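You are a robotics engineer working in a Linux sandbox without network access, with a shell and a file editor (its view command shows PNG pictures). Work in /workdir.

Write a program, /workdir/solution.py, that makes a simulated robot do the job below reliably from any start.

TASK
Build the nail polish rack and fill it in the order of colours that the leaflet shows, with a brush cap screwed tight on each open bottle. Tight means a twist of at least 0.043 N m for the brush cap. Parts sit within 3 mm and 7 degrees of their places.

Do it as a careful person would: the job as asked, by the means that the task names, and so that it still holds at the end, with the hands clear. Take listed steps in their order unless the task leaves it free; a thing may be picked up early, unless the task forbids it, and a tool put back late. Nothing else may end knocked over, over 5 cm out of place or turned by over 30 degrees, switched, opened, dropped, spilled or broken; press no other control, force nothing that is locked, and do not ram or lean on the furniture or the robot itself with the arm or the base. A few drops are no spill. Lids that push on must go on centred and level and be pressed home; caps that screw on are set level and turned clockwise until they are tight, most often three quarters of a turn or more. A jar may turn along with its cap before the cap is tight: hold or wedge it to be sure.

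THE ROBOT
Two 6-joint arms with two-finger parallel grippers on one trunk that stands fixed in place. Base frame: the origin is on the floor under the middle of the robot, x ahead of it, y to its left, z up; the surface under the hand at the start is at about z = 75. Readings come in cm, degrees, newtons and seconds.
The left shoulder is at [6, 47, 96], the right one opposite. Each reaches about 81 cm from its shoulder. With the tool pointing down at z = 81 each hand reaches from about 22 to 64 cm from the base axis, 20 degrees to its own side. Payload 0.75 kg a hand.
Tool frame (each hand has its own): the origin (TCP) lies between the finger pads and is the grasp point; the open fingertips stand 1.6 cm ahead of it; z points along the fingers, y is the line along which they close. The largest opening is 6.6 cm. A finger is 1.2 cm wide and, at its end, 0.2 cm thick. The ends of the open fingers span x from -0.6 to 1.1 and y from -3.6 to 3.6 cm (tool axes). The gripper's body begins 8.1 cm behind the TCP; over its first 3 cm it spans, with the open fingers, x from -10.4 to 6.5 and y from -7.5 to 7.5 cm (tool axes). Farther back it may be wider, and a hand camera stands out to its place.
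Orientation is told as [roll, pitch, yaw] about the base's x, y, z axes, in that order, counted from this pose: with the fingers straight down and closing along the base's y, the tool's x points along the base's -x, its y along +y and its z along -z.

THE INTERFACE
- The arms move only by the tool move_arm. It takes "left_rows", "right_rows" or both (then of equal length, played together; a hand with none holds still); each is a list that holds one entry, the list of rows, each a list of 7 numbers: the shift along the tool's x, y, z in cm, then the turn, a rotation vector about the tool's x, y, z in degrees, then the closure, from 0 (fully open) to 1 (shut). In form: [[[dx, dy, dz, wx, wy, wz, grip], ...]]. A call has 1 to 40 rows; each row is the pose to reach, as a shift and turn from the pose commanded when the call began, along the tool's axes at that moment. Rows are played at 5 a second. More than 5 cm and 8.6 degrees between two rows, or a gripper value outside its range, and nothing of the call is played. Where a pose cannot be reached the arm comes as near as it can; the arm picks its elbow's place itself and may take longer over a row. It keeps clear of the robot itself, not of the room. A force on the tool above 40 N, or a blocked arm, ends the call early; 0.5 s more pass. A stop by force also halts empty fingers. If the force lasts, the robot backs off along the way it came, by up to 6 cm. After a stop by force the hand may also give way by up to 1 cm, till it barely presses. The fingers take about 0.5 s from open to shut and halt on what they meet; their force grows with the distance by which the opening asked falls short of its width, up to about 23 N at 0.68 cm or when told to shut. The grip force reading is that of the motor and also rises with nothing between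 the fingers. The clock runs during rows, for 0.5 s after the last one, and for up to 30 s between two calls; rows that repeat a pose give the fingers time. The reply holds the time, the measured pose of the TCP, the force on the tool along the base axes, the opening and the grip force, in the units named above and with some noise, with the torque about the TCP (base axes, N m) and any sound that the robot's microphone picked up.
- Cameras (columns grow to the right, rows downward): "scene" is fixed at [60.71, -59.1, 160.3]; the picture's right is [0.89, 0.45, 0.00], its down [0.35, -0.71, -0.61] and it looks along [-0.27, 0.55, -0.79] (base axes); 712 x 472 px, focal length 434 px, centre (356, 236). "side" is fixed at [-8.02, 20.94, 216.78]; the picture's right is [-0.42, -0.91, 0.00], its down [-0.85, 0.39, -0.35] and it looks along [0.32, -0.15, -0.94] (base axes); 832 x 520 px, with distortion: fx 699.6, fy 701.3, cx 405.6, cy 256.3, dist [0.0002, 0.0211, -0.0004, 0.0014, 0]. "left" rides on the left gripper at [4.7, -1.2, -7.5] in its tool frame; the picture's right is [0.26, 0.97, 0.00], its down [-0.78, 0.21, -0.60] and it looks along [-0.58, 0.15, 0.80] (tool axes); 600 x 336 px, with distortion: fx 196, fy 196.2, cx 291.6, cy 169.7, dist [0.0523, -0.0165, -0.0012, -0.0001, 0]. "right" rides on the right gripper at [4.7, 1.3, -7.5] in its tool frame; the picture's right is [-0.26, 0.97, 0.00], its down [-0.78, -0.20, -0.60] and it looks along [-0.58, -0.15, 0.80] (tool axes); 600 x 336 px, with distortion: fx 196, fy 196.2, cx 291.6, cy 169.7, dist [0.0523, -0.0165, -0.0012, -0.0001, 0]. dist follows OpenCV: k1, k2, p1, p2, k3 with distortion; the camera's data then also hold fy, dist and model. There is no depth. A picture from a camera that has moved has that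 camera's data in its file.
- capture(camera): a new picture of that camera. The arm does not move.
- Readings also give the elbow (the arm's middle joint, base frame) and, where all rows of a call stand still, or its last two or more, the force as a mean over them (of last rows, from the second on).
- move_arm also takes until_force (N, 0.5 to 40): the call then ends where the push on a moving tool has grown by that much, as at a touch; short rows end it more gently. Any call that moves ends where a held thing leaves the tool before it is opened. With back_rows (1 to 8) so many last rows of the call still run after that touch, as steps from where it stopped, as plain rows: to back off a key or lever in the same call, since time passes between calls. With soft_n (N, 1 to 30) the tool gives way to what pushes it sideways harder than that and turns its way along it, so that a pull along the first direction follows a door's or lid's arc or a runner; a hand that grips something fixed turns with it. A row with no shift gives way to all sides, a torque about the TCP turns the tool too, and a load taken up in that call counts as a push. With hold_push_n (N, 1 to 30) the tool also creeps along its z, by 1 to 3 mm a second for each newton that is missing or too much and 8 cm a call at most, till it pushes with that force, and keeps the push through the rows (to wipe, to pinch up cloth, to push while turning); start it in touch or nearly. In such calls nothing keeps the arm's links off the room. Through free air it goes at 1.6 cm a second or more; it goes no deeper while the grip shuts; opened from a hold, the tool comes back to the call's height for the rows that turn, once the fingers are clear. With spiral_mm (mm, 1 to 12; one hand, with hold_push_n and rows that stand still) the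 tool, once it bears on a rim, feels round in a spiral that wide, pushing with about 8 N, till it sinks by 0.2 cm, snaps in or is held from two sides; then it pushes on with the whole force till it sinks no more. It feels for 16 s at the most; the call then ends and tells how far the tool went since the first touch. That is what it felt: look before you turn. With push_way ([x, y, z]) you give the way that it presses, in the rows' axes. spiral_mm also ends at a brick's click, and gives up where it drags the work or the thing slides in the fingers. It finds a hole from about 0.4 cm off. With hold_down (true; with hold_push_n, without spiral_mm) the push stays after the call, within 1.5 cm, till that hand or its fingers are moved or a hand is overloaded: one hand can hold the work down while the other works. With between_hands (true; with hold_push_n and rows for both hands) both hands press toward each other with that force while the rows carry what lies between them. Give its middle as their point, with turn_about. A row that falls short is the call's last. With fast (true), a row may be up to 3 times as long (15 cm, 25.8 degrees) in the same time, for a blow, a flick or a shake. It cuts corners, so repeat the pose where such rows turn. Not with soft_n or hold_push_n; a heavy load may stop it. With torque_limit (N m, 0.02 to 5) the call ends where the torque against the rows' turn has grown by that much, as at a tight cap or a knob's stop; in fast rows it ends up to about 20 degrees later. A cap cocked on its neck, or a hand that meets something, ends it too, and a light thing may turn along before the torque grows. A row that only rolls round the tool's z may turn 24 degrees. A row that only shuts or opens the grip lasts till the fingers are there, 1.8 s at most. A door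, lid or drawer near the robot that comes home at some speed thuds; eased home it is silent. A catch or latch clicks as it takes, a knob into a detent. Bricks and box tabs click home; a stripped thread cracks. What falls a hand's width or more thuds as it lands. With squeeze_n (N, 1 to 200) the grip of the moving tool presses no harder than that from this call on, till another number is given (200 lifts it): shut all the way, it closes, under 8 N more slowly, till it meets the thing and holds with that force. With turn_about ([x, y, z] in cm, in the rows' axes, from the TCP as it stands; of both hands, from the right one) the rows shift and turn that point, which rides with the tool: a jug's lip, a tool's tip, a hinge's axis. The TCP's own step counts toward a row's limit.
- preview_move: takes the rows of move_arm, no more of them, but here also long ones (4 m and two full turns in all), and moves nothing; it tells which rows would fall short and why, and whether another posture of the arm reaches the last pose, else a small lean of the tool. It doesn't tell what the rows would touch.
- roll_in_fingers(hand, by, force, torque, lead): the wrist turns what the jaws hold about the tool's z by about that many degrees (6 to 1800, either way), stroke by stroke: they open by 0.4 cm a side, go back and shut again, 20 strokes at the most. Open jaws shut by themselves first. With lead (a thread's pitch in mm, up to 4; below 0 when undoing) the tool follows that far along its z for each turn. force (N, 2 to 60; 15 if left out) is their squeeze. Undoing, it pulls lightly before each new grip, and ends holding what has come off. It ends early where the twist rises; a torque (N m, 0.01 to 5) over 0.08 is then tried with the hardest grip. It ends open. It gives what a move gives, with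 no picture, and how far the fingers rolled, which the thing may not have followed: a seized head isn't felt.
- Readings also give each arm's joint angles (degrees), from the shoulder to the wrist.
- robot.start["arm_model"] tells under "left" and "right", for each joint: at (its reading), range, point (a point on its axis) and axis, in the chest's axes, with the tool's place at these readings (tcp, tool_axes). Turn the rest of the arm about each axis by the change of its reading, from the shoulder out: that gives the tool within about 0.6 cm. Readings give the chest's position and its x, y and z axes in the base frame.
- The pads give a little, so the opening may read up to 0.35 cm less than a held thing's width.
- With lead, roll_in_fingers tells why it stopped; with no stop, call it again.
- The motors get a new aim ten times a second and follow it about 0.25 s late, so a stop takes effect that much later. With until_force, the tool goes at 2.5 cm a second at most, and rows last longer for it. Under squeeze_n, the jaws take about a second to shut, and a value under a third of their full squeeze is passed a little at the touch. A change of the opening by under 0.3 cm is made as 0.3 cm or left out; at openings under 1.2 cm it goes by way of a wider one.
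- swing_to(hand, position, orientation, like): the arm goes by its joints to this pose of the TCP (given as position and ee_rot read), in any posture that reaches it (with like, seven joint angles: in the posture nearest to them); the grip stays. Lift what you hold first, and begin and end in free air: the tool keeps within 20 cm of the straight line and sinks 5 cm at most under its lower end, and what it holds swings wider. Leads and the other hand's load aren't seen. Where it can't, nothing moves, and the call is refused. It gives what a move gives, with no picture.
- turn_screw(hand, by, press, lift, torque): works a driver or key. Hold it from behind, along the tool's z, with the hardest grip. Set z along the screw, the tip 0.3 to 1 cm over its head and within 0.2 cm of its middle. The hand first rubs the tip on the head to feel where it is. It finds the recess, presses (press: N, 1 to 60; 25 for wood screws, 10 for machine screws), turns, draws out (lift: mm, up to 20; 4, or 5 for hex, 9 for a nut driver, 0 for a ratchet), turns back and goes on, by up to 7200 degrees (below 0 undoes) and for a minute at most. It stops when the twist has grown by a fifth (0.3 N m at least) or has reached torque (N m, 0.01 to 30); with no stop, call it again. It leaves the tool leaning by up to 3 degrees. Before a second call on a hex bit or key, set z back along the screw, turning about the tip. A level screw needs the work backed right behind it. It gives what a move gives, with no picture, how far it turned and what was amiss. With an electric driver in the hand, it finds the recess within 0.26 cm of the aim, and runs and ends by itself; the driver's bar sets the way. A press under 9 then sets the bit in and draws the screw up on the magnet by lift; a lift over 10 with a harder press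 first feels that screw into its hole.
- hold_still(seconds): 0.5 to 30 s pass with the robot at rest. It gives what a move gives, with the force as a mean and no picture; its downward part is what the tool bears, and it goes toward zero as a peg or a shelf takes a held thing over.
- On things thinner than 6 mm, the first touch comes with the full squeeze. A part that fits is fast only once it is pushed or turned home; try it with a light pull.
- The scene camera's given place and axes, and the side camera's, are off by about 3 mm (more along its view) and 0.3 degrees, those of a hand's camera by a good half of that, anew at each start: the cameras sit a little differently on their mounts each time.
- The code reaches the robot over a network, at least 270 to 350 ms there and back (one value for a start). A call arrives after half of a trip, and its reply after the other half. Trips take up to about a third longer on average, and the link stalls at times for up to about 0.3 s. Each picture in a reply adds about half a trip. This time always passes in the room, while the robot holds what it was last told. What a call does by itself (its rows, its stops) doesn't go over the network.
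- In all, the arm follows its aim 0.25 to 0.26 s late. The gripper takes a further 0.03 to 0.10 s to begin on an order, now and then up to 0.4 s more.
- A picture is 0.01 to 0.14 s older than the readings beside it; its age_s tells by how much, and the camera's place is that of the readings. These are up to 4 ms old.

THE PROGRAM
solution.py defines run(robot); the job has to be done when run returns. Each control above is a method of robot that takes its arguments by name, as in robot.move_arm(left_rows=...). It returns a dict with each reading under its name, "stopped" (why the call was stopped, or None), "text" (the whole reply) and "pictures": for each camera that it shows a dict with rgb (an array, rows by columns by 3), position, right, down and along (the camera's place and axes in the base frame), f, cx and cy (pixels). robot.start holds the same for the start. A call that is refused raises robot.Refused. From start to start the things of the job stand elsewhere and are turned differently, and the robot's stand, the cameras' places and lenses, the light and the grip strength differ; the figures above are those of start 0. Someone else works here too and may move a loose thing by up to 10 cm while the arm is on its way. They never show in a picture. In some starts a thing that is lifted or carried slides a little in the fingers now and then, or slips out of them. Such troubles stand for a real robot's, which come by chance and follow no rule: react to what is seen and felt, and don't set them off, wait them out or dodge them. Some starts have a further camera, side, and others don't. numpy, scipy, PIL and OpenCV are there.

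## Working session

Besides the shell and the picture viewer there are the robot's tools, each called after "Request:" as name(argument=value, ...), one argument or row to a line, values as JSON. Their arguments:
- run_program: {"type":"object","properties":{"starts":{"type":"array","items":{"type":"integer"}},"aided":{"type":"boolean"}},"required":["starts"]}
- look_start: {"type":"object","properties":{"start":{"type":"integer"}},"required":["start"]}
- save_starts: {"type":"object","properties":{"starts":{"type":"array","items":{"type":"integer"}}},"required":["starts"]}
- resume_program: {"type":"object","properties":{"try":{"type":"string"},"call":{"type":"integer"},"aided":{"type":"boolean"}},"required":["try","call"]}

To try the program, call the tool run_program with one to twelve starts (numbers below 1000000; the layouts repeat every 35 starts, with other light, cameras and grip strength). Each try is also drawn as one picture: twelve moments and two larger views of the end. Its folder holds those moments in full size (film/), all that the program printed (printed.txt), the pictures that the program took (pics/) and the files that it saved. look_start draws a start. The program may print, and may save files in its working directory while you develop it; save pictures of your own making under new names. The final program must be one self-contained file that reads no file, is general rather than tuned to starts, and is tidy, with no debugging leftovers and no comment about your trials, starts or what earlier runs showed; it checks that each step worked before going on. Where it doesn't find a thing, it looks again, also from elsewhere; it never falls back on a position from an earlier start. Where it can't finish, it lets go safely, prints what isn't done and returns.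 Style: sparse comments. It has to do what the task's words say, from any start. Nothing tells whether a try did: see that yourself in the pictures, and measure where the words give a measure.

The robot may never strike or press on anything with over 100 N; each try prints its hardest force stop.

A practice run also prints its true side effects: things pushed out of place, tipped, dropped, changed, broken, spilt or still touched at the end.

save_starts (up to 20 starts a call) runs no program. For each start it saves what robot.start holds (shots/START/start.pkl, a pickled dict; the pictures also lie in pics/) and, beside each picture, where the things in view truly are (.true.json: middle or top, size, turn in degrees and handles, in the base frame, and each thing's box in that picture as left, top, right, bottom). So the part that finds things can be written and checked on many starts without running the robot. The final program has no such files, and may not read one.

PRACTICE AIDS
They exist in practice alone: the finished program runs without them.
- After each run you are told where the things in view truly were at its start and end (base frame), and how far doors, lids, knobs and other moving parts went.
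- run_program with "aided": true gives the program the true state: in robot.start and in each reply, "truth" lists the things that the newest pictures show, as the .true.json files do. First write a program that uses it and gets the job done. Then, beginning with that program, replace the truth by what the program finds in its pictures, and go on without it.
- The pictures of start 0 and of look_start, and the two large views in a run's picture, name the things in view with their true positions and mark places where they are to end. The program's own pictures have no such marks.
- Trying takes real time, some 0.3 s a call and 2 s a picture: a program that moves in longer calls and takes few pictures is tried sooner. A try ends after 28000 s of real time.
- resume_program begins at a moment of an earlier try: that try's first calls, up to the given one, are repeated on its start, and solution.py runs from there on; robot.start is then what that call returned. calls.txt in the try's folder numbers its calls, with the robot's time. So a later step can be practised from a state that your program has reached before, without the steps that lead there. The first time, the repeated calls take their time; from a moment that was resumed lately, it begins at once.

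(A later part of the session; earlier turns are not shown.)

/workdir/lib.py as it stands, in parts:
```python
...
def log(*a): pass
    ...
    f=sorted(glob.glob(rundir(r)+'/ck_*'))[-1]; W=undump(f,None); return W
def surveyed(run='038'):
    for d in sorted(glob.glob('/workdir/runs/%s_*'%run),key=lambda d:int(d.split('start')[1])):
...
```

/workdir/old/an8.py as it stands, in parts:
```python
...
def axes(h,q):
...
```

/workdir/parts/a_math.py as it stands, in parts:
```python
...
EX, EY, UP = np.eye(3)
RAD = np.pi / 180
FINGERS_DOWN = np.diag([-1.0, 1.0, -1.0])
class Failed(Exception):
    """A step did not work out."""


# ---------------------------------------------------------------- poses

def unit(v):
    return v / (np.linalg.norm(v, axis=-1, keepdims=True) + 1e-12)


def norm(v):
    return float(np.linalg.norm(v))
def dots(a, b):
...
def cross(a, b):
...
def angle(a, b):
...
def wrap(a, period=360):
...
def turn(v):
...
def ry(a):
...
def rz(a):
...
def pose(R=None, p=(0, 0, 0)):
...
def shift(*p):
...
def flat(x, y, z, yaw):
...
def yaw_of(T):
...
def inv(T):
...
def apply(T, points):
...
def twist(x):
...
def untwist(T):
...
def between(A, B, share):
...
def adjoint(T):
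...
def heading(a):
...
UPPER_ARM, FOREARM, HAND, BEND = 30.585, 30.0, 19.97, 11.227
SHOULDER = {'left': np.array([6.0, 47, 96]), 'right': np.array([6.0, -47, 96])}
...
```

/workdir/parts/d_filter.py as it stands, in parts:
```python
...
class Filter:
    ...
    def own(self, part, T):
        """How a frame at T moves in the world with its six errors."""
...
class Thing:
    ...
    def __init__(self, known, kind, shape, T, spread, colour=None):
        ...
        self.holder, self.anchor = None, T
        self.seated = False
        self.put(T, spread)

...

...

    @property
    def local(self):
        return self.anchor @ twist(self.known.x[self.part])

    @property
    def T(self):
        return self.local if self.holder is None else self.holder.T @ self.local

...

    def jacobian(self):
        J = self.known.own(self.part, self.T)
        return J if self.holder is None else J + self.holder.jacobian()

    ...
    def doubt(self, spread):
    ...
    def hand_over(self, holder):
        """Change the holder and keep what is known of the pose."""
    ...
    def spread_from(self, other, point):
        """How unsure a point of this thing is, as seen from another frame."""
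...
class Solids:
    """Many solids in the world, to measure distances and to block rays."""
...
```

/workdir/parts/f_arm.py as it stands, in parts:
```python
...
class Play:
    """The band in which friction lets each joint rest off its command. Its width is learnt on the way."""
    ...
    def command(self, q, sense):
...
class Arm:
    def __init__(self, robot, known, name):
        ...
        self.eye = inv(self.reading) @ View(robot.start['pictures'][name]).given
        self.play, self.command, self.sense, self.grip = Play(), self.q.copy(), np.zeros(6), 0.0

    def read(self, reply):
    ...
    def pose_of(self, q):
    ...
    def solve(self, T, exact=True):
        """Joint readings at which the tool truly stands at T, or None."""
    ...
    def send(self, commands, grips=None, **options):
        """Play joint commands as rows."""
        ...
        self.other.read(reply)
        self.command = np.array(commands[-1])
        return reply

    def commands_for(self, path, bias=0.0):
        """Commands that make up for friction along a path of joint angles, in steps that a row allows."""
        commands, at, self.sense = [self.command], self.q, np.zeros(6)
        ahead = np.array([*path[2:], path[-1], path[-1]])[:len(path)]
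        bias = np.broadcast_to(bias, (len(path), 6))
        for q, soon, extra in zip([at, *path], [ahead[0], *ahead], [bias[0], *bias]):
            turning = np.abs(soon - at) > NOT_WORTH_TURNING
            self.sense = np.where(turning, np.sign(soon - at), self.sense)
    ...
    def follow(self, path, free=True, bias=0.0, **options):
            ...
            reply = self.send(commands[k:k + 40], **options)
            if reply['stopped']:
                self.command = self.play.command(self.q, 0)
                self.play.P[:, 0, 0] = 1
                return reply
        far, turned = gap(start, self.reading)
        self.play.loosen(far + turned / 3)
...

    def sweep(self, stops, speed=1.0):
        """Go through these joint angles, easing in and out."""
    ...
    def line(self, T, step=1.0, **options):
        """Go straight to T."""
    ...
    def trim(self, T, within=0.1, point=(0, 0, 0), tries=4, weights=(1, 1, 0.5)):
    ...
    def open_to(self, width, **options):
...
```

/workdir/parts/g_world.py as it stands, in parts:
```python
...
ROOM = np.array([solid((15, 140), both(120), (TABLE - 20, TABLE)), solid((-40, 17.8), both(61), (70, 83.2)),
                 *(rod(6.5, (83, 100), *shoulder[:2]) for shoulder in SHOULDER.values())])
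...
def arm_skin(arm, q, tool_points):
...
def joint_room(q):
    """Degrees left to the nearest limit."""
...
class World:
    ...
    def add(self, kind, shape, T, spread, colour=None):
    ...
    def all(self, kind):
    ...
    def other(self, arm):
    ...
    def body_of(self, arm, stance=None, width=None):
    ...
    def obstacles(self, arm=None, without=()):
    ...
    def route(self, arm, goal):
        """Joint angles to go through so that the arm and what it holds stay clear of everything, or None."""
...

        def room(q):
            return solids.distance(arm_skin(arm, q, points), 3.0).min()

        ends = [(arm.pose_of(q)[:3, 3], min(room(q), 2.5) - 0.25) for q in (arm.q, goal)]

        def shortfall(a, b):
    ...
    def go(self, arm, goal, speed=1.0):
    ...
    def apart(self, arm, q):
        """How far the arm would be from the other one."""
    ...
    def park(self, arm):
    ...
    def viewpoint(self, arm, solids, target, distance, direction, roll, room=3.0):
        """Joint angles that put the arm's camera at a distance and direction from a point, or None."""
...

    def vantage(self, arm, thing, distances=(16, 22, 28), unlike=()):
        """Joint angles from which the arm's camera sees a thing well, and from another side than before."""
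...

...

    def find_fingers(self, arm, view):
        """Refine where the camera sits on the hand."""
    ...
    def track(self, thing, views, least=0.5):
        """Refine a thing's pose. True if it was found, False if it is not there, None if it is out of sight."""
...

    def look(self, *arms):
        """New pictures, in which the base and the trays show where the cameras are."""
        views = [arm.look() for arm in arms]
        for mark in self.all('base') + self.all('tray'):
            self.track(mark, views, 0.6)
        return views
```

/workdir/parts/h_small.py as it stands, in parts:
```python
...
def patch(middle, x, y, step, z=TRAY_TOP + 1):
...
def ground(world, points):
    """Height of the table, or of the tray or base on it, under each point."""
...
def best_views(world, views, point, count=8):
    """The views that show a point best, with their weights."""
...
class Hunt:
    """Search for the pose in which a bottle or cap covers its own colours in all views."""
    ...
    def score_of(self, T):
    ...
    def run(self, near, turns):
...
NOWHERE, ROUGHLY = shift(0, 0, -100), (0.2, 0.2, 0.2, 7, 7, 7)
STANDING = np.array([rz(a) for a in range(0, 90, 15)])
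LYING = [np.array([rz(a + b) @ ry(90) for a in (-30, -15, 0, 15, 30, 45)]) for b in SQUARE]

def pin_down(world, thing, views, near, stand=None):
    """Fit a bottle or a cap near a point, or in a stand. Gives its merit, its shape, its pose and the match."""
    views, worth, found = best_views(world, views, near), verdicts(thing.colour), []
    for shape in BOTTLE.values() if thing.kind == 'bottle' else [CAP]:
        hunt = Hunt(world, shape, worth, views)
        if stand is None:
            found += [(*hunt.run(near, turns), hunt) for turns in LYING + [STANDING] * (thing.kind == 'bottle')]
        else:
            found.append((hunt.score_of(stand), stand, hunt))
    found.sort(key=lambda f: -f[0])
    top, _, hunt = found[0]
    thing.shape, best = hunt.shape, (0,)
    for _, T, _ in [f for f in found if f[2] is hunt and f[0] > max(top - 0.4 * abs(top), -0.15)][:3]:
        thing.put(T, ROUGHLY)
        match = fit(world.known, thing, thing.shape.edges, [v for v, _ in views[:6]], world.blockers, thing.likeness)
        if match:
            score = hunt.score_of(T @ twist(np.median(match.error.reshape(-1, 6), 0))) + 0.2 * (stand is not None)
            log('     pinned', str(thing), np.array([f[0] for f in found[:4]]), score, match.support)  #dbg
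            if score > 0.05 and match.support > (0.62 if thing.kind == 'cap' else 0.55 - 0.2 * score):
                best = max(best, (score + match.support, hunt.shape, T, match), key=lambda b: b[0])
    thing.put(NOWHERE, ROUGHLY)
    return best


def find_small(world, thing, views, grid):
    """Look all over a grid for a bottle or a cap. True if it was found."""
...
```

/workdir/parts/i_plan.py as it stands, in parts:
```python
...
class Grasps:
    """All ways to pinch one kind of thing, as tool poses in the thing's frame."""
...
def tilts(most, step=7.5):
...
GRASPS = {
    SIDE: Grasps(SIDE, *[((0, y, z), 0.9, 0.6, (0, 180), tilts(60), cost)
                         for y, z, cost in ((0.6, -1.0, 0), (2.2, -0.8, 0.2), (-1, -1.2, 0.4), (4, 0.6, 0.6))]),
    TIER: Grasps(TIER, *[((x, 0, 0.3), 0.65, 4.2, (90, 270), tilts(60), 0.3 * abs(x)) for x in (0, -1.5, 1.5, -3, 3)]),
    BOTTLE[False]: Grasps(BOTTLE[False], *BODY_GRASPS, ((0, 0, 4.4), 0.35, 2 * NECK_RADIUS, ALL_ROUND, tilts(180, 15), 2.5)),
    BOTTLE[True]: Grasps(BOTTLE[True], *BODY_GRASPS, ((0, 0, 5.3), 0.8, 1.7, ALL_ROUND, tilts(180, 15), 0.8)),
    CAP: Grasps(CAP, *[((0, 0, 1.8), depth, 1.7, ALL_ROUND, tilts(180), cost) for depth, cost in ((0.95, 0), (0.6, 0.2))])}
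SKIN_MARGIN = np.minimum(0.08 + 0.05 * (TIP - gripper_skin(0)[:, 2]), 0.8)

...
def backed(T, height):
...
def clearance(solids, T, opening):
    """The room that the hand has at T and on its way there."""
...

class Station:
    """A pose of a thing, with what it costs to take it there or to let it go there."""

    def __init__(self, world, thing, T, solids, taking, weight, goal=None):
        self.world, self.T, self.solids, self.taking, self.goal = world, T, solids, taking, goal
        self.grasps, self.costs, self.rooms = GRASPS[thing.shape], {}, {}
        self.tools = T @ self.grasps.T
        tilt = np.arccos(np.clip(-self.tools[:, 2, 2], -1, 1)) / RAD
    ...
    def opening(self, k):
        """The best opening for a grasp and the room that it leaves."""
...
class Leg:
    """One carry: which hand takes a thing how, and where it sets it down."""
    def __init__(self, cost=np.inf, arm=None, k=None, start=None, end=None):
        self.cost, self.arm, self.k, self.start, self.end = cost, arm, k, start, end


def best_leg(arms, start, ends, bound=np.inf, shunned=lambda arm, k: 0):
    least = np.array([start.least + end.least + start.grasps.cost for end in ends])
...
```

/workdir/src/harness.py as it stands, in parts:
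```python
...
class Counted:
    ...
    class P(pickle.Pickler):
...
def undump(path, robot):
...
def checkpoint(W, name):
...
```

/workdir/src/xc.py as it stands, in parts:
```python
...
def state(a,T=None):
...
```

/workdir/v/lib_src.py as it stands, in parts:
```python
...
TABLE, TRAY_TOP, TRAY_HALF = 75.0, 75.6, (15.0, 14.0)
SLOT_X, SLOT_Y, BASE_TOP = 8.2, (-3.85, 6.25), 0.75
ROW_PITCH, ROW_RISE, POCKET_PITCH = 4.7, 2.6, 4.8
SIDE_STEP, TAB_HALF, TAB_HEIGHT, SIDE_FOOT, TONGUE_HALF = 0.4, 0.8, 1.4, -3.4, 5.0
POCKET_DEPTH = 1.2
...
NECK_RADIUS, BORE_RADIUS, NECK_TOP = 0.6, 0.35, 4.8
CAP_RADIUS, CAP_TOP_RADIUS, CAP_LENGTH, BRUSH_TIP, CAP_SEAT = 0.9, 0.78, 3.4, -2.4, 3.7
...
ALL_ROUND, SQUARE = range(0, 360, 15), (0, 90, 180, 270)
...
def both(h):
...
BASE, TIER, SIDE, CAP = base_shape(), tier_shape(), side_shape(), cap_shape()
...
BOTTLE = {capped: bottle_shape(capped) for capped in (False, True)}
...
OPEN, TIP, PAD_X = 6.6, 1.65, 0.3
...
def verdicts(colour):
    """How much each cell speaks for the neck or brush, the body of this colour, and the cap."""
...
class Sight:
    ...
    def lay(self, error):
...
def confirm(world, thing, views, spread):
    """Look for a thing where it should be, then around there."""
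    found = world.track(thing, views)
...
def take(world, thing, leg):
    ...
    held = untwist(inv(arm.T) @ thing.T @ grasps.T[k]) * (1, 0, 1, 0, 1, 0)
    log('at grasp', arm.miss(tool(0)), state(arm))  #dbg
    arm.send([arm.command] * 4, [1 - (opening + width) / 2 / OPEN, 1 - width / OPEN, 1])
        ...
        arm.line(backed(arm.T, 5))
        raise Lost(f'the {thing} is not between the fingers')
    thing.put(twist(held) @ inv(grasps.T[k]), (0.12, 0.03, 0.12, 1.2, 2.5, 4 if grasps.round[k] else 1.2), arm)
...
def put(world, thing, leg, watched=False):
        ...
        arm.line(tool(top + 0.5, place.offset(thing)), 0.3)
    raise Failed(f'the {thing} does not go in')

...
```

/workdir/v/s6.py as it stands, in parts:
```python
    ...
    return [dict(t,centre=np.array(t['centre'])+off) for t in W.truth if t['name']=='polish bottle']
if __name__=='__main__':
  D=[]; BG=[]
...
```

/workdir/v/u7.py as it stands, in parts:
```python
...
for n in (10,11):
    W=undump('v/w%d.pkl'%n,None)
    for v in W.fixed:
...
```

View /workdir/v/a.png

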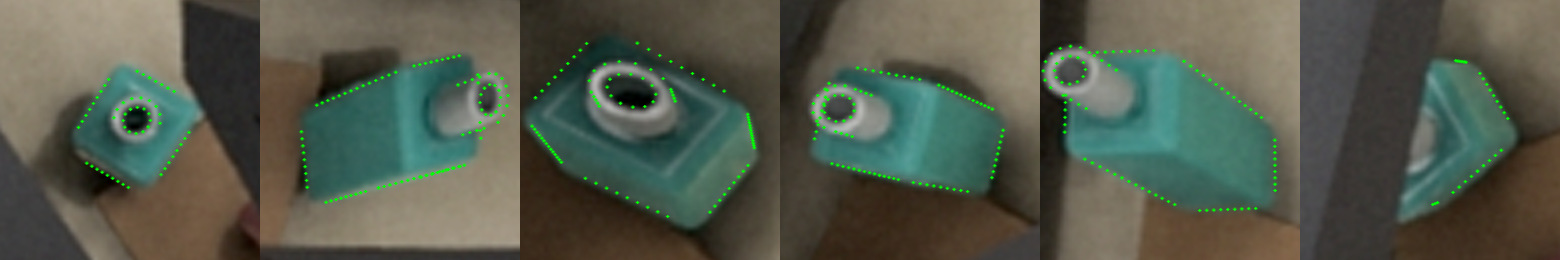

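```bash
cd /workdir && python3 - <<'E'
p='parts/h_small.py'; s=open(p).read()
a=s.index("def pin_down("); b=s.index("def find_small(")
s=s[:a]+'''def pin_down(world, thing, views, near, stand=None):
    """Fit a bottle or a cap near a point, or in a stand. Gives its merit, its shape, its pose and the match."""
    views, worth, found, best = best_views(world, views, near), verdicts(thing.colour), [], (0,)
    for shape in [thing.shape] if thing.identified else BOTTLE.values():
        hunt = Hunt(world, shape, worth, views)
        if stand is None:
            tried = [(*hunt.run(near, turns), hunt) for turns in LYING + [STANDING] * (thing.kind == 'bottle')]
            found += sorted(tried, key=lambda f: -f[0])[:3]
        else:
            found.append((hunt.score_of(stand), stand, hunt))
    top = max(f[0] for f in found)
    for _, T, hunt in [f for f in found if f[0] > max(top - 0.4 * abs(top), -0.15)]:
        thing.shape = hunt.shape
        thing.put(T, ROUGHLY)
        match = fit(world.known, thing, thing.shape.edges, [v for v, _ in views[:6]], world.blockers, thing.likeness)
        if match:
            score = hunt.score_of(T @ twist(np.median(match.error.reshape(-1, 6), 0))) + 0.2 * (stand is not None)
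            log('     pinned', str(thing), top, score, match.support)  #dbg
            if score > 0.05 and match.support > (0.62 if thing.kind == 'cap' else 0.55 - 0.1 * score):
                best = max(best, (score + match.support, hunt.shape, T, match), key=lambda b: b[0])
    thing.put(NOWHERE, ROUGHLY)
    return best


'''+s[b:]
s=s.replace("        thing.put(T, ROUGHLY)\n        believe(world.known, match)\n    return best[0] > 0","        thing.put(T, ROUGHLY)\n        thing.identified = True\n        believe(world.known, match)\n    return best[0] > 0")
open(p,'w').write(s)

p='parts/d_filter.py'; s=open(p).read()
s=s.replace("        self.seated = False\n","        self.place, self.identified = None, kind != 'bottle'\n")
s=s.replace('''    def jacobian(self):
        J = self.known.own(self.part, self.T)''','''    @property
    def middle(self):
        return apply(self.T, self.shape.solids[0, :3])

    def jacobian(self):
        J = self.known.own(self.part, self.T)''')
open(p,'w').write(s)

p='parts/a_math.py'; s=open(p).read()
s=s.replace('''    """A step did not work out."""
''','''    """A step did not work out."""


class Lost(Failed):
    """A thing is not where it was thought to be."""

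    def __init__(self, thing, how='is not where it was'):
        super().__init__(f'the {thing} {how}')
        self.thing, self.near = thing, thing.middle
''')
open(p,'w').write(s)

p='parts/f_arm.py'; s=open(p).read()
s=s.replace('''        self.command = np.array(commands[-1])
        return reply
''','''        self.command = np.array(commands[-1])
        if reply['stopped']:
            self.command = self.play.command(self.q, 0)
            self.play.P[:, 0, 0] = 1
        if self.held and self.width < self.held_width - 0.35:
            thing, self.held = self.held, None
            thing.hand_over(None)
            raise Lost(thing, 'has slipped out of the fingers')
        return reply
''')
s=s.replace('''            if reply['stopped']:
                self.command = self.play.command(self.q, 0)
                self.play.P[:, 0, 0] = 1
                return reply
''','''            if reply['stopped']:
                return reply
''')
s=s.replace("self.play, self.command, self.sense, self.grip = Play(), self.q.copy(), np.zeros(6), 0.0","self.play, self.command, self.sense = Play(), self.q.copy(), np.zeros(6)\n        self.grip = self.held_width = 0.0")
s+='''
    def shut_on(self, width, squeeze=200):
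        """Close gently on something of this width. True if it is there."""
        self.send([self.command] * 5, [1 - (self.width + width) / 2 / OPEN, 1 - width / OPEN, 1], squeeze_n=squeeze)
        self.held_width = self.width
        return abs(self.width + 0.1 - width) < 0.3

    def release(self, opening):
        self.send([self.command] * 4, 1 - np.linspace(self.width, opening, 3) / OPEN, squeeze_n=200)
'''
open(p,'w').write(s)

p='parts/g_world.py'; s=open(p).read()
s=s.replace('''        def room(q):
            return solids.distance(arm_skin(arm, q, points), 3.0).min()
''','''        def room(q):
            skin = arm_skin(arm, q, points)
            over_table = (arm.pose_of(q)[0, 3] - self.edge) / 2 if arm.held else 3.0
            return min(solids.distance(skin, 3.0).min(), over_table)
''')
a=s.index("    def vantage("); b=s.index("    def find_fingers(")
s=s[:a]+'''    def vantage(self, arm, thing, also=None):
        """Joint angles from which the arm's camera best pins a thing down, together with another view."""
        solids, view = self.obstacles(arm, [arm.held]), copy.copy(arm.view)
        blockers = Solids([(t.T, t.shape.solids) for t in self.things] + self.fixtures[1:] + self.body_of(self.other(arm)))
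        view.arm, T = None, thing.T
        points = thing.shape.skin[::len(thing.shape.skin) // 20]
        moves = np.vstack([adjoint(shift(-p))[:3] for p in points])

        def information(view):
            sight = Sight(view, thing.shape.edges[::2], inv(view.T) @ T, blockers)
            if sight.count < 8:
                return np.zeros((6, 6))
            J = sight.lay(np.zeros(6))[2]
            H = J.T @ (J * sight.share[:, None]) * min(1, 12 / sight.count)
            depth = np.r_[unit(inv(sight.seen)[:3, 3] - points.mean(0)), 0, 0, 0]
            return H - np.outer(H @ depth, H @ depth) / (depth @ H @ depth + 1)

        known = np.diag([4, 4, 4, 0.02, 0.02, 0.02]) + (information(also) if also else 0)

        def cost(q):
            view.given = arm.pose_of(q) @ arm.eye
            return np.log(dots(moves @ np.linalg.inv(known + information(view)), moves).mean()) + np.abs(q - arm.q).max() / 400

        found = [(cost(arm.q) - 0.3, arm.q)] if self.apart(arm, arm.q) > 4 else []
        for distance, around, up in itertools.product((15, 20, 26), range(0, 360, 30), (8, 22, 38, 55)):
            direction = heading(around + 2 * up) + np.tan(up * RAD) * UP
            for roll in (0, 60, -60, 120, -120, 180):
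                q = self.viewpoint(arm, solids, thing.middle, distance, direction, roll)
                if q is not None and self.apart(arm, q) > 4:
                    found.append((cost(q), q))
                    break
        return [q for _, q in sorted(found, key=lambda f: f[0])]

    def turn_to(self, arm, thing, also=None):
        """Bring the arm's camera to see a thing, without making the other arm move."""
        for q in self.vantage(arm, thing, also)[:5]:
            stops = [] if q is arm.q else self.route(arm, q)
            if stops is not None:
                return not stops or not arm.sweep(stops)['stopped']
        return False

'''+s[b:]
s=s[:s.index("    def look(self, *arms):")]+'''    def look(self, *arms):
        """New pictures, in which the trays and the rack show where the cameras are."""
        views = [arm.look() for arm in arms]
        for mark in self.all('base') + self.all('tray') + [t for t in self.all('side') + self.all('tier') if t.place]:
            self.track(mark, views, 0.6)
        return views
'''
open(p,'w').write(s)

p='parts/i_plan.py'; s=open(p).read()
s=s.replace('''class Station:
    """A pose of a thing, with what it costs to take it there or to let it go there."""

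    def __init__(self, world, thing, T, solids, taking, weight, goal=None):
        self.world, self.T, self.solids, self.taking, self.goal = world, T, solids, taking, goal
''','''class Station:
    """A pose of a thing, with what it costs to take it there, or to let it go at a goal."""

    def __init__(self, thing, solids, T=None, goal=None):
        T, weight = (goal.T, 1.0 if goal.mouths else 0.5) if goal else (T, 0.5)
        self.T, self.solids, self.taking, self.goal = T, solids, goal is None, goal
''')
a=s.index("def best_leg(")
s=s[:a]+'''def best_leg(world, start, ends, bound=np.inf, shunned=()):
    least = np.array([start.least + end.least + start.grasps.cost for end in ends])
    best = Leg(bound)
    for index in np.argsort(least, None):
        e, k = divmod(int(index), least.shape[1])
        if least[e, k] >= best.cost:
            break
        for arm in world.arms.values():
            cost = start.grasps.cost[k] + start.cost(arm, k)
            cost += sum(1.5 for hand, T in shunned if hand is arm and gap(T, start.tools[k])[1] < 25)
            if cost + ends[e].least[k] < best.cost:
                cost += ends[e].cost(arm, k)
                if cost < best.cost:
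                    best = Leg(cost, arm, k, start, ends[e])
    return best


# ---------------------------------------------------------------- places

SIDE_HEIGHT, ROW_Y = BASE_TOP - SIDE_FOOT, np.mean(SLOT_Y)
CAP_REST, EXTRA_LEG = 0.68, 2.5


class Place:
    """Where a thing is to go. Its point lead meets a rim at each of the heights in mouths."""

    def __init__(self, holder, local, lead=(0, 0, 0), mouths=(), sway=0.0, twirl=0.0, slack=0.3, final=True):
        self.holder, self.local, self.lead, self.mouths = holder, local, np.array(lead, float), mouths
        self.sway, self.twirl, self.slack, self.final = sway, twirl, slack, final

    @property
    def T(self):
        return self.local if self.holder is None else self.holder.T @ self.local

    def offset(self, thing):
        return apply(thing.T, self.lead) - apply(self.T, self.lead)

    def rise(self, thing):
        """How far any part of the thing stands above where it belongs."""
        ends = thing.shape.skin * (0, 0, 1) if thing.kind == 'cap' else thing.shape.skin
        return (apply(thing.T, ends) - apply(self.T, ends))[:, 2].max()


def tier_pose(row):
    return shift(0, ROW_Y + row * ROW_PITCH, SIDE_HEIGHT + SIDE_STEP + row * ROW_RISE + 0.8)


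def pocket_pose(row, column):
    return tier_pose(row) @ shift(column * POCKET_PITCH, 0, 0.8 - POCKET_DEPTH)


def side_places(base, x):
    return [Place(base, shift(x, ROW_Y, SIDE_HEIGHT), (0, 0, -4.4), [1.0], 0.12, 3)]


def tier_places(base, row):
    return [Place(base, tier_pose(row) @ pose(rz(a)), (0, 0, -0.8), [TAB_HEIGHT], 0.15, 6) for a in (0, 180)]


def bottle_places(tier, row, column):
    pocket = inv(tier.place.local) @ pocket_pose(row, column)
    return [Place(tier, pocket @ pose(rz(a)), mouths=[POCKET_DEPTH], twirl=20) for a in SQUARE]


def cap_places(bottle):
    mouths = np.array([NECK_TOP - BRUSH_TIP, NECK_TOP]) - CAP_SEAT - CAP_REST
    return [Place(bottle, flat(0, 0, CAP_SEAT + CAP_REST, a), (0, 0, BRUSH_TIP), list(mouths), slack=0.65) for a in ALL_ROUND]


def levelled(R):
    """The nearest orientation with one axis upright."""
    k = np.abs(R[2]).argmax()
    axis = R[:, k] * np.sign(R[2, k])
    return turn(unit(cross(axis, UP)) * angle(axis, UP)) @ R


def rest_places(world, thing, count=6):
    """Groups of like places at which a thing can be set down on the way, in the open."""
    if thing.kind == 'side':
        tray = world.all('tray')[0]
        return [[Place(tray, inv(tray.T) @ T, (0, 0, -4.4), [1.0], 0.12, 3, final=False)] for T in holder_poses(world, thing)]
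    skin = thing.shape.skin - thing.shape.solids[0, :3]
    radius = np.linalg.norm(skin, axis=1).max()
    others = Solids([(t.T, t.shape.solids[t.kind == 'tray':]) for t in world.things if t is not thing]
                    + world.fixtures[1:] + world.kept_free + [(pose(), ROOM[1:])])
    spots = patch(world.middle, (-14, 12), (-42, 42), 1.5, TABLE + 1).reshape(-1, 3)
    ring = np.array([heading(a) for a in range(0, 360, 20)]) * min(radius + 0.3, 4.5)
    worth = others.distance(spots, radius + 5) - radius
    worth = np.where((worth > 0.8) & (np.ptp(ground(world, spots[:, None] + ring), axis=1) == 0), worth, -np.inf)
    worth -= 0.04 * np.linalg.norm(spots - world.all('base')[0].at, axis=1)
    upright = [[rz(a + b) for b in SQUARE] for a in (0, 30, 60)] * (thing.kind == 'bottle')
    lying = [[rz(a) @ levelled(thing.T[:3, :3])] for a in range(0, 360, 45)]
    if thing.kind != 'tier' and abs(thing.T[2, 2]) > 0.7:
        lying = [] if upright else [[rz(a) @ ry(90) @ rz(b) for b in ALL_ROUND] for a in range(0, 360, 90)]
    groups = []
    for _ in range(count):
        if worth.max() > -np.inf:
            spot = spots[worth.argmax()]
            worth -= np.maximum(0, 1 - np.linalg.norm(spots - spot, axis=1) / 14) * 8
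            for group in upright + lying:
                hull = skin @ group[0].T + spot
                at = spot + UP * (ground(world, hull) - hull[:, 2]).max()
                if np.ptp(ground(world, hull)) == 0 and hull[:, 0].min() > world.edge + 2:
                    middle = thing.shape.solids[0, :3]
                    groups.append([Place(None, pose(R, at) @ shift(-middle), middle, slack=0.8, final=False) for R in group])
    return groups


def plan(world, thing, places, shunned=(), directly=False):
    """The first leg of the cheapest way to one of the places; with no places, to a free spot."""
    solids = world.obstacles(without=[thing])
    start, ends = Station(thing, solids, thing.T), [Station(thing, solids, goal=place) for place in places]
    best = best_leg(world, start, ends, shunned=shunned) if ends else Leg()
    best.total = best.cost
    if directly or best.cost < EXTRA_LEG + 1.5:
        return best
    for group in rest_places(world, thing):
        first = best_leg(world, start, [Station(thing, solids, goal=place) for place in group], best.total - EXTRA_LEG, shunned)
        if first.arm:
            left = best.total - EXTRA_LEG - first.cost
            second = best_leg(world, Station(thing, solids, group[0].T), ends, min(left, 15)).cost if ends else 0
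            first.total = first.cost + EXTRA_LEG + second + (abs(group[0].T[2, 2]) < 0.7) * (thing.kind == 'bottle')
            if first.total < best.total:
                best = first
    return best
'''
s=s.replace("self.cost, self.arm, self.k, self.start, self.end = cost, arm, k, start, end","self.cost = self.total = cost\n        self.arm, self.k, self.start, self.end = arm, k, start, end")
s=s.replace("    best.total = best.cost\n","")
open(p,'w').write(s)
E
cat > parts/j_handle.py <<'E'


# ---------------------------------------------------------------- taking things and putting them down

PECKS = 0.15 * np.array([(0, 0), (0, 0), (1, 0), (-1, 0), (0, 1), (0, -1), (0, 0)])


def confirm(world, thing, views, spread):
    """Look for a thing where it should be, then around there."""
    found = world.track(thing, views)
    if found is False:
        thing.doubt(spread)
        found = world.track(thing, views, 0.6)
    return found


def check_on(world, thing, views, spread=(0.6, 0.6, 0.2, 3, 3, 12)):
    if confirm(world, thing, views, spread) is False:
        raise Lost(thing)


def pinch(world, arm, thing, grasp, width, opening):
    """Go down to a thing by sight and shut the fingers on it. Gives the tool's miss in its own axes."""
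    def tool(height):
        return backed(thing.T @ grasp, height)

    world.park(arm.other)
    arm.open_to(opening)
    world.go(arm, tool(5.5))
    for height, step in ((2.0, 0.8), (0, 0.5)):
        thing.doubt((0.05, 0.05, 0.02, 0.3, 0.3, 1))
        check_on(world, thing, world.look(arm))
        if height and norm(arm.miss(tool(5.5))) > 0.5:
            arm.line(tool(5.0))
        if not height and opening - width < 1:
            arm.line(tool(1.2))
            arm.trim(tool(1.2), 0.07)
        arm.line(tool(height), step)
    arm.trim(tool(0), 0.14, tries=3)
    miss = untwist(inv(arm.T) @ thing.T @ grasp)
    log('at grasp', arm.miss(tool(0)), state(arm))  #dbg
    if norm(miss[:3]) > 0.6 or not arm.shut_on(width):
        arm.release(opening)
        arm.line(backed(arm.T, 5))
        raise Lost(thing, 'is not between the fingers')
    return miss


def take(world, thing, leg):
    arm, grasps, k = leg.arm, leg.start.grasps, leg.k
    miss = pinch(world, arm, thing, grasps.T[k], grasps.width[k], leg.start.opening(k)[1])
    thing.put(twist(miss * (1, 0, 1, 0, 1, 0)) @ inv(grasps.T[k]), (0.12, 0.03, 0.12, 1.2, 2.5, 4 if grasps.round[k] else 1.2), arm)
    arm.held, thing.place = thing, None
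    arm.line(shift(0, 0, 1.6) @ arm.T, 0.5)
    arm.line(backed(arm.T, 2.5))
    check_hold(world, arm, [arm])
    log('in hand', untwist(thing.local @ grasps.T[k]), thing.spread_from(arm, (0, 0, 0)), arm.width)  #dbg


def check_hold(world, arm, eyes):
    """See how the hand holds its thing now."""
    views = world.look(*eyes)
    arm.held.doubt((0.03, 0.005, 0.03, 0.1, 0.6, 0.1))
    confirm(world, arm.held, views, (0.4, 0.02, 0.4, 1, 10, 1))
    return views


def put(world, thing, leg):
    arm, place = leg.arm, leg.end.goal
    eyes = [arm]

    def tool(height, aside=(0, 0)):
        return shift(aside[0], aside[1], height) @ place.T @ inv(thing.local)

    def height():
        return place.offset(thing)[2]

    def observe(watch):
        if watch and len(eyes) == 1 and world.turn_to(arm.other, thing, arm.view):
            eyes.append(arm.other)
        views = check_hold(world, arm, eyes)
        if place.holder and place.holder.kind == 'bottle':
            world.track(place.holder, views)

    def press(to, aside, force, sway=0.0):
        before = height()
        arm.press(tool(to, aside), apply(thing.T, place.lead), force, sway, sway * place.twirl)
        log('press', to, force, sway, place.offset(thing), state(arm))  #dbg
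        return before - height()

    def enter(mouth, aside):
        inside = mouth - min(0.4, mouth / 2)
        arm.line(tool(mouth + 0.3, aside), 0.4)
        arm.trim(tool(mouth + 0.3, aside), 0.08, apply(thing.local, place.lead), weights=(1, 1, 0.3))
        log('near', place.offset(thing))  #dbg
        press(mouth - 0.5, aside, 0, place.sway)
        for force in (1.5, 2.5):
            if height() > inside:
                press(height() - 0.2, aside, force, 0.2)
        return height() < inside

    def sink():
        force = 1.0 if place.mouths else 0.0
        while height() > 0.05 and force < (6 if place.mouths else 3):
            sway = 0.15 * (bool(place.mouths) and force > 1 and height() > 0.2)
            if press(max(height() - 0.4, -0.15), place.offset(thing), force, sway) < 0.1:
                force += 2
        arm.line(arm.T, free=False)

    top = max(place.mouths, default=0)
    world.go(arm, tool(top + 3))
    observe(False)
    for attempt, aside in enumerate(PECKS @ place.T[:2, :2].T):
        arm.line(tool(top + 0.9), 0.5)
        observe(place.mouths and (thing.kind != 'bottle' or attempt))
        log('hover', place.offset(thing), thing.spread_from(place.holder or arm, place.lead))  #dbg
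        if all(enter(mouth, aside) for mouth in place.mouths):
            sink()
        thing.doubt((0.05, 0.01, 0.05, 0.5, 2, 0.5))
        observe(False)
        log('sunk', place.offset(thing), gap(thing.T, place.T)[1], place.rise(thing))  #dbg
        if place.rise(thing) < place.slack:
            let_go(arm, place.holder if place.final else None, leg.end.opening(leg.k)[1])
            thing.place = place if place.final else None
            return check_on(world, thing, world.look(*eyes))
        arm.line(tool(top + 0.5, place.offset(thing)), 0.3)
    arm.line(tool(top + 3))
    raise Failed(f'the {thing} does not go in')


def let_go(arm, holder, opening):
    thing, arm.held = arm.held, None
    thing.hand_over(holder)
    arm.release(opening)
    arm.line(backed(arm.T, 5), 0.6)
    thing.doubt((0.1, 0.1, 0.1, 1.5, 1.5, 1))
E
cat > parts/l_site.py <<'E'


# ---------------------------------------------------------------- where to build

STRIP, STRIP_OPENING = 1.47, 1.95
BASE_GRASPS = Grasps(BASE, *[((x, y, BASE_TOP), 0.75, STRIP, (0, 180), tilts(30), 0.05 * abs(y))
                             for x in both(10 - STRIP / 2) for y in (-2.2, 1.2, 4.6)])


def site_cost(sites, order, open_colours):
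    """How hard it is for the hands to reach all places of a rack that stands at each of these poses."""
    def effort(name, point, ways, most=44):
        leans = np.array([heading(a) * np.sin(t * RAD) + np.cos(t * RAD) * UP for a in ways for t in range(0, most + 1, 11)])
        wrists = (point + HAND * leans) @ sites[:, :3, :3].transpose(0, 2, 1) + sites[:, None, :3, 3]
        far = np.linalg.norm(wrists - SHOULDER[name], axis=2)
        return (2 * (1 - leans[:, 2] ** 2) + (np.maximum(far - 55.5, 0) / 2.4) ** 2 + 20 * (far > 59)).min(1)

    def either(first, second, *how):
        return np.minimum(effort(first, *how), effort(second, *how) + 3)

    cost = sum(either('left', 'right', np.array([x, ROW_Y + 0.6, 3.9]), (90, 270)) for x in both(SLOT_X))
    cost += sum(either('left', 'right', tier_pose(row)[:3, 3] + 1.3 * UP, (0, 180)) for row in (-1, 0, 1))
    for colour, (row, column) in order.items():
        floor = pocket_pose(row, column)[:3, 3]
        cost += 0.6 * either('right', 'left', floor + 3 * UP, SQUARE if row == 1 else (0, 180, 270), 33)
        if colour in open_colours:
            cost += 2 * np.minimum(*(effort(name, floor + 6.7 * UP, [0], 0) for name in SHOULDER))
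    return cost


def choose_site(world, base, order):
    """A better pose for the base with the hand and grasp that drag it there and the things in its way, or None."""
    turns = np.arange(-90, 91, 10)
    spots = patch((world.edge, world.middle[1]), (8, 24), (-7, 7), 1, base.at[2]).reshape(-1, 3)
    sites = np.array([base.T] + [flat(*p, yaw_of(base.T) + a) for p in spots for a in turns])
    effort = np.r_[-1, (0.05 * np.linalg.norm(spots - base.at, axis=1)[:, None] + np.abs(turns) / 60).ravel()]
    costs = site_cost(sites, order, [b.colour for b in world.all('bottle') if b.shape is BOTTLE[False]]) + effort
    overhang = world.edge + 0.5 - sites[:, 0, 3] + np.abs(sites[:, 0, :2]) @ BASE.solids[0, 3:5]
    costs += np.maximum(overhang, 0) ** 2 + np.maximum(31 - sites[:, 0, 3], 0) ** 2 / 4
    loose = [t for t in world.things if t.kind in GRASPED and t.place is None]
    fixed = Solids([(t.T, t.shape.solids) for t in world.things if t is not base and t not in loose] + [(pose(), ROOM[1:])])
    outline = BASE.skin[BASE.skin[:, 2] < -0.7]
    least_room = min(fixed.distance(apply(base.T, outline)).min() - 0.2, 1.2)
    best = (costs[0], None)
    for cost, site in sorted(zip(costs[1:], sites[1:]), key=lambda c: c[0]):
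        if cost >= best[0]:
            break
        way = [between(base.T, site, s) for s in np.linspace(0, 1, 7)]
        if fixed.distance(apply(site, outline)).min() < 1.2 or min(fixed.distance(apply(T, outline)).min() for T in way) < least_room:
            continue
        swept = Solids([(T, BASE.solids) for T in way])
        blocking = [t for t in loose if swept.distance(apply(t.T, t.shape.skin)).min() < 0.7]
        cost += 0.8 * len(blocking)
        if cost < best[0]:
            grasp = drag_grasp(world, world.obstacles(without=[base, *blocking]), way)
            if grasp and cost + grasp[0] < best[0]:
                best = (cost + grasp[0], (way, *grasp[1:], blocking))
    log('site', costs[0], best[0], best[1] and (best[1][0][-1][:2, 3], wrap(yaw_of(best[1][0][-1]) - yaw_of(base.T)), best[1][1].name, [str(t) for t in best[1][3]]))  #dbg
    return best[1]


def drag_grasp(world, solids, way):
    """The cost, hand and grasp by which the strip beside a slot can be led along these poses, or None."""
    costs = BASE_GRASPS.cost + 2 * (1 - BASE_GRASPS.T[:, 2, 2] ** 2)
    for k, arm in itertools.product(np.argsort(costs), world.arms.values()):
        tools, path = [T @ BASE_GRASPS.T[k] for T in way], []
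        for T in [backed(tools[0], 5.5), *tools, backed(tools[-1], 5)]:
            path.append(arm.solve(T))
            if joint_room(path[-1]) < 3:
                break
        else:
            if np.abs(np.diff(path, axis=0)).max() < 45 and all(clearance(solids, T, STRIP_OPENING) > 0.2 for T in tools):
                return costs[k], arm, BASE_GRASPS.T[k]
    return None


def drag(world, base, arm, grasp, site):
    pinch(world, arm, base, grasp, STRIP, STRIP_OPENING)
    held, start = inv(base.T) @ arm.T, base.T
    far, turned = gap(start, site)
    shares = np.linspace(0, 1, int(far / 0.6 + turned / 3) + 3)[1:]
    path = [arm.solve(between(start, site, s) @ held) for s in shares]
    arm.follow([q for q in path if q is not None], False)
    arm.line(arm.T, free=False)
    reached = arm.T @ inv(held)
    arm.release(STRIP_OPENING)
    arm.line(backed(arm.T, 5), 0.6)
    base.put(flat(*reached[:2, 3], start[2, 3], yaw_of(reached)), (0.7, 0.7, 0.02, 0.03, 0.03, 5))
    world.turn_to(arm, base)
    check_on(world, base, world.look(arm), (1.5, 1.5, 0, 0, 0, 8))
    log('dragged', base.at - site[:3, 3], wrap(yaw_of(base.T) - yaw_of(site)))  #dbg
E
cat > parts/m_screw.py <<'E'


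# ---------------------------------------------------------------- screwing a cap on

PITCH, CAP_WIDTH, ROLL_OPENING = 0.33, 1.65, 3.4
ROLL_LIMIT, SCREW_SQUEEZE, TIGHT = 158, 15, 0.07


class Twister:
    """A hand that stands straight over a bottle and rolls about the bottle's axis."""

    def __init__(self, world, cap, bottle):
        self.world, self.cap, self.bottle = world, cap, bottle
        self.arm = min(world.arms.values(), key=lambda arm: norm(bottle.at - SHOULDER[arm.name]))

    def gap(self):
        """How far the cap is above its seat."""
        return self.cap.middle[2] - CAP_LENGTH / 2 - self.bottle.place.T[2, 3] - CAP_SEAT

    def joints(self, roll, gap):
        """Joint angles with the wrist at a roll and the fingers round a cap that is so far above its seat."""
        at = apply(self.bottle.T, (0, 0, NECK_TOP))
        at[2] = self.bottle.place.T[2, 3] + CAP_SEAT + gap + 1.2 + TIP
        yaw = 0
        for _ in range(3):
            q = self.arm.solve(pose(rz(yaw) @ FINGERS_DOWN, at) @ shift(-PAD_X, 0, 0))
            if q is None:
                raise Failed(f'the hand does not reach over the {self.bottle}')
            yaw += wrap(q[5] - roll)
        return q

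    def look(self):
        self.cap.doubt((0.05, 0.05, 0.15, 2, 2, 0))
        views = self.world.look(self.arm)
        self.world.track(self.bottle, views)
        check_on(self.world, self.cap, views, (0.2, 0.2, 0.4, 8, 8, 0))

    def roll(self, to, gap, lead=PITCH, step=8.0, **options):
        """Roll with the other joints kept at the same edge of their play. True if the twist stopped it."""
        arm, start = self.arm, self.arm.q[5]
        offset = arm.command - self.joints(start, gap)
        rolls = np.linspace(start, to, int(abs(to - start) / step) + 2)[1:]
        commands = [self.joints(roll, gap - lead * (roll - start) / 360) + offset for roll in rolls]
        return any(arm.send(commands[k:k + 40], **options)['stopped'] for k in range(0, len(commands), 40))

    def grip(self, roll, gap):
        arm = self.arm
        tool = arm.pose_of(self.joints(roll, gap))
        arm.line(shift(0, 0, 0.6) @ tool, 0.5)
        arm.trim(shift(0, 0, 0.6) @ tool, 0.1, weights=(1, 1, 0.2))
        arm.line(tool, 0.25)
        log('twister', arm.miss(tool), gap)  #dbg
        if not arm.shut_on(CAP_WIDTH, SCREW_SQUEEZE):
            arm.release(ROLL_OPENING)
            arm.line(shift(0, 0, 5) @ arm.T)
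            raise Lost(self.cap, 'is not between the fingers')

    def lift(self, roll):
        """Let go, rise and roll the wrist."""
        self.arm.release(ROLL_OPENING)
        self.arm.line(shift(0, 0, 3) @ self.arm.T, 0.7)
        self.arm.sweep([np.r_[self.arm.q[:5], roll]], 1.0)

    def stroke(self, gap):
        """Turn clockwise as far as the wrist goes. True if the cap holds against two tries at the full twist."""
        arm, stops = self.arm, []
        while arm.q[5] < ROLL_LIMIT - 25 and len(stops) < 8:
            gap -= PITCH * (arm.q[5] - (stops[-1] if stops else -ROLL_LIMIT)) / 360
            if not self.roll(ROLL_LIMIT, gap, step=3 if stops else 8, torque_limit=TIGHT):
                return False
            stops.append(arm.q[5])
            log('twist stop', stops, state(arm))  #dbg
            if len(stops) > 2 and stops[-1] - stops[-3] < 45:
                return True
        return False


def screw(world, cap, bottle):
    hand = Twister(world, cap, bottle)
    arm = hand.arm
    world.park(arm.other)
    arm.open_to(ROLL_OPENING)
    world.go(arm, hand.joints(-ROLL_LIMIT, hand.gap() + 3))
    hand.look()
    for _ in range(8):
        gap = np.clip(hand.gap(), 0, 1.1)
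        hand.grip(-ROLL_LIMIT, gap)
        holds = hand.stroke(gap)
        cap.put(shift(0, 0, CAP_SEAT + max(gap - PITCH * (arm.q[5] + ROLL_LIMIT) / 360, 0)), (0.04, 0.04, 0.15, 1, 1, 1), bottle)
        hand.lift(arm.q[5] if holds else -ROLL_LIMIT)
        hand.look()
        log('stroke', str(bottle), holds, gap, hand.gap(), cap.local[:3, 3], angle(cap.local[:3, 2], UP))  #dbg
        checkpoint(world, 'stroke')  #dbg
        if holds and hand.gap() < 0.22:
            return
        if holds:
            hand.lift(ROLL_LIMIT)
            hand.grip(ROLL_LIMIT, hand.gap())
            hand.roll(-ROLL_LIMIT, hand.gap(), lead=0)
            hand.lift(-ROLL_LIMIT)
            hand.look()
    raise Failed(f'the cap on the {bottle} does not tighten')
E
cat > parts/n_job.py <<'E'


# ---------------------------------------------------------------- the job

def straighten(cap):
    """A cap is round: roll its frame so that the grasps of a lying one lie level."""
    if cap.kind == 'cap' and abs(cap.T[2, 2]) < 0.8:
        cap.put(cap.T @ pose(rz(np.arctan2(-cap.T[2, 1], -cap.T[2, 0]) / RAD)), (0.15, 0.15, 0.1, 2, 2, 2))


class Job:
    def __init__(self, robot):
        self.world = World(robot)
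        self.order, self.shunned, self.tight = {}, [], set()

    def persist(self, step, *args, tries=6):
        """Do a step; after a mishap, free the hands, find what is lost and try again."""
        for attempt in range(tries):
            try:
                return step(*args)
            except Failed as trouble:
                log('TROUBLE', str(trouble))  #dbg
                if attempt == tries - 1:
                    raise
                self.recover(trouble)

    def recover(self, trouble):
        world = self.world
        for _ in range(4):
            try:
                for arm in world.arms.values():
                    self.empty(arm)
                if isinstance(trouble, Lost):
                    trouble.thing.place = None
                    seek(world, trouble.thing, trouble.near)
                return
            except Lost as more:
                log('TROUBLE', str(more))  #dbg
                seek(world, more.thing, more.near)

    def empty(self, arm):
        """Set down what a hand holds at a free spot."""
        thing = arm.held
        if thing:
            solids, best = self.world.obstacles(without=[thing]), Leg()
            k = np.argmin([sum(np.divide(gap(inv(thing.local), T), (1, 10))) for T in GRASPS[thing.shape].T])
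            for place in itertools.chain(*rest_places(self.world, thing)):
                end = Station(thing, solids, goal=place)
                best = min(best, Leg(end.cost(arm, k), arm, k, None, end), key=lambda leg: leg.cost)
            if best.arm is None:
                raise Failed(f'there is no room to set the {thing} down')
            put(self.world, thing, best)

    def carry(self, thing, leg):
        log('LEG', str(thing), leg.arm.name, leg.cost, leg.total, leg.end.goal.final, 'w', leg.start.grasps.width[leg.k], 'tilts', angle(leg.start.tools[leg.k][:3, 2], -UP), angle(leg.end.tools[leg.k][:3, 2], -UP), np.array([leg.start.opening(leg.k), leg.end.opening(leg.k)]).ravel())  #dbg
        self.shunned.append((leg.arm, leg.start.tools[leg.k]))
        take(self.world, thing, leg)
        put(self.world, thing, leg)
        self.shunned.clear()
        log('END', str(thing), leg.end.goal.offset(thing), gap(thing.T, leg.end.goal.T)[1], true_of(self.world, thing))  #dbg
        checkpoint(self, 'carried ' + str(thing))  #dbg

    def set_aside(self, things):
        """Move the first of these things that can be moved to a free spot."""
        for thing in things:
            straighten(thing)
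            leg = plan(self.world, thing, [], self.shunned)
            if leg.arm:
                return self.carry(thing, leg)
        raise Failed(f'the {things[0]} is in the way and cannot be taken' if things else 'no grasp is free')

    def neighbours(self, thing, point):
        loose = [t for t in self.world.things if t.kind in GRASPED and t.place is None and t is not thing]
        far = {t: np.linalg.norm(apply(t.T, t.shape.skin) - point, axis=1).min() for t in loose}
        return sorted((t for t in loose if far[t] < 13), key=far.get)

    def fill(self, things, places):
        """Bring one of these things to one of these places."""
        world = self.world
        for _ in range(8):
            loose = [t for t in things if t.place is None]
            for thing in loose:
                straighten(thing)
            legs = {t: plan(world, t, places, self.shunned, True) for t in loose}
            if min(leg.total for leg in legs.values()) > EXTRA_LEG + 1.5:
                legs = {t: plan(world, t, places, self.shunned) for t in loose}
            thing = min(loose, key=lambda t: legs[t].total)
            leg = legs[thing]
            if leg.arm is None:
                self.set_aside(self.neighbours(thing, thing.middle))
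                continue
            self.carry(thing, leg)
            if thing.place:
                return thing
        raise Failed(f'no way was found to put the {thing} in its place')

    def seated(self, kind, places):
        """The thing that sits at one of these places, put there now if there is none."""
        things = self.world.all(kind) if isinstance(kind, str) else [kind]
        there = [t for t in things if t.place and t.holder is places[0].holder and norm(t.place.T[:3, 3] - places[0].T[:3, 3]) < 1]
        return there[0] if there else self.fill(things, places)

    def place_base(self):
        """Drag the base to where both hands can work on it."""
        world = self.world
        base = world.all('base')[0]
        for _ in range(10):
            site = choose_site(world, base, self.order)
            if site is None:
                break
            way, arm, grasp, blocking = site
            world.kept_free = [(T, BASE.solids + (0, 0, 0, 2, 2, 0, 0)) for T in way]
            if blocking:
                self.set_aside(blocking)
            else:
                drag(world, base, arm, grasp, way[-1])
                checkpoint(self, 'dragged')  #dbg
        world.kept_free = []

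    def build(self):
        world = self.world
        base = world.all('base')[0]

        def farthest_first(name, places_of, keys):
            return sorted(keys, key=lambda key: -norm(places_of(key)[0].T[:3, 3] - SHOULDER[name]))

        for x in farthest_first('left', functools.partial(side_places, base), both(SLOT_X)):
            self.persist(self.seated, 'side', side_places(base, x))
        tiers = {row: self.persist(self.seated, 'tier', tier_places(base, row)) for row in (-1, 0, 1)}
        bottles = {bottle: self.order[bottle.colour] for bottle in world.all('bottle')}

        def pocket(bottle):
            return bottle_places(tiers[bottles[bottle][0]], *bottles[bottle])

        for row in (1, 0, -1):
            for bottle in farthest_first('right', pocket, [b for b in bottles if bottles[b][0] == row]):
                self.persist(self.seated, bottle, pocket(bottle))
        uncapped = [b for b in bottles if b.shape is BOTTLE[False]]
        for bottle in sorted(farthest_first('right', pocket, uncapped), key=lambda b: bottles[b][0]):
            self.persist(self.close, bottle)

    def close(self, bottle):
        cap = self.seated('cap', cap_places(bottle))
        if cap not in self.tight:
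            screw(self.world, cap, bottle)
            self.tight.add(cap)
            checkpoint(self, 'screwed')  #dbg

    def do(self):
        if not self.order:  #dbg
            self.order = survey(self.world)  #dbg
            checkpoint(self, 'surveyed')  #dbg
        if not any(t.place for t in self.world.things):  #dbg
            self.persist(self.place_base)  #dbg
        self.build()
        for arm in self.world.arms.values():
            self.world.park(arm)
E
python3 - <<'E'
p='/workdir/parts/i_plan.py'; s=open(p).read()
s=s.replace("SKIN_MARGIN = ","GRASPED = 'side', 'tier', 'bottle', 'cap'\nSKIN_MARGIN = ")
open(p,'w').write(s)
E
cat > v/p1.py <<'E'
# offline: plan the whole job on surveyed worlds, teleporting things
from lib import *
import lib
out=[]
def lg(*a):
    if a[0] in('site','TROUBLE'): out.append(' '.join('%.1f'%x if isinstance(x,float) else str(x) for x in a))
lib.log=lg; lib.checkpoint=lambda *a:None
def worlds():
    for n in range(35):
        if len(sys.argv)>1 and str(n) not in sys.argv[1:]: continue
        if os.path.exists('v/w%d.pkl'%n):
            W=undump('v/w%d.pkl'%n,None); tr=W.all('tray'); W.middle=(tr[0].at+tr[1].at)/2
        elif glob.glob('runs/039_start%d'%n): W=undump(sorted(glob.glob('runs/039_start%d/ck_*'%n))[-1],None)
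        else: continue
        W.unseen=[(shift(W.middle),CLUTTER)]; W.kept_free=[]; W.fixtures=[(pose(),ROOM)]
        for t in W.things: t.place=None; t.identified=True
        yield n,W
def carry(self,t,leg):
    g=leg.end.goal; k=leg.k
    out.append('%s%s%s:%.1f'%(t.colour[:3] if t.colour else t.kind[:4],'' if g.final else '~',leg.arm.name[0].upper(),leg.cost)+('(%.0f/%.0f r%.2f/%.2f)'%(angle(leg.start.tools[k][:3,2],-UP),angle(leg.end.tools[k][:3,2],-UP),leg.start.opening(k)[0],leg.end.opening(k)[0]) if leg.cost>3.6 else ''))
    t.put(g.local,np.ones(6)*.1,g.holder) if g.final else t.put(g.T,np.ones(6)*.1); t.place=g if g.final else None
Job.carry=carry
lib.drag=lambda W,b,a,g,T:b.put(T,np.ones(6)*.1)
def screw(W,cap,b):
    h=Twister(W,cap,b); out.append('[%.0f]'%min(joint_room(h.joints(r,g)*(1,1,1,1,1,0)) for r in(-150,0,90) for g in (0,3.7))); cap.put(shift(0,0,CAP_SEAT),np.ones(6)*.1,b)
lib.screw=screw
Job.persist=lambda s,f,*a:f(*a)
if __name__=='__main__':
  for n,W in worlds():
    t0=time.time(); out.clear(); J=Job.__new__(Job); J.world=W; J.order=W.order; J.shunned=[]; J.tight=set()
    try: J.place_base(); J.build()
    except Failed as e: out.append('FAILED '+str(e))
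    print(n,'%.0fs'%(time.time()-t0),' '.join(out).replace('array','').replace('  ',' '),flush=True)
E
./py v/p1.py 0 11
```

```text
0 1s site 259.8 4.6 (([35.91, 4.41]), 80.0, 'left', ['cap']) FAILED the cap is in the way and cannot be taken
11 4s site 197.7 7.1 (([37.78, 8.43]), -90.00000000000001, 'left', []) site 4.0 3.2 (([37.78, 5.43]), 0.0, 'right', []) site 2.0 2.0 None sideL:0.1 sideL:0.0 tierL:0.0 tierL:0.2 tierL:0.0 yel~R:0.3 gre~R:1.4 ora~R:0.5 FAILED no grasp is free
```

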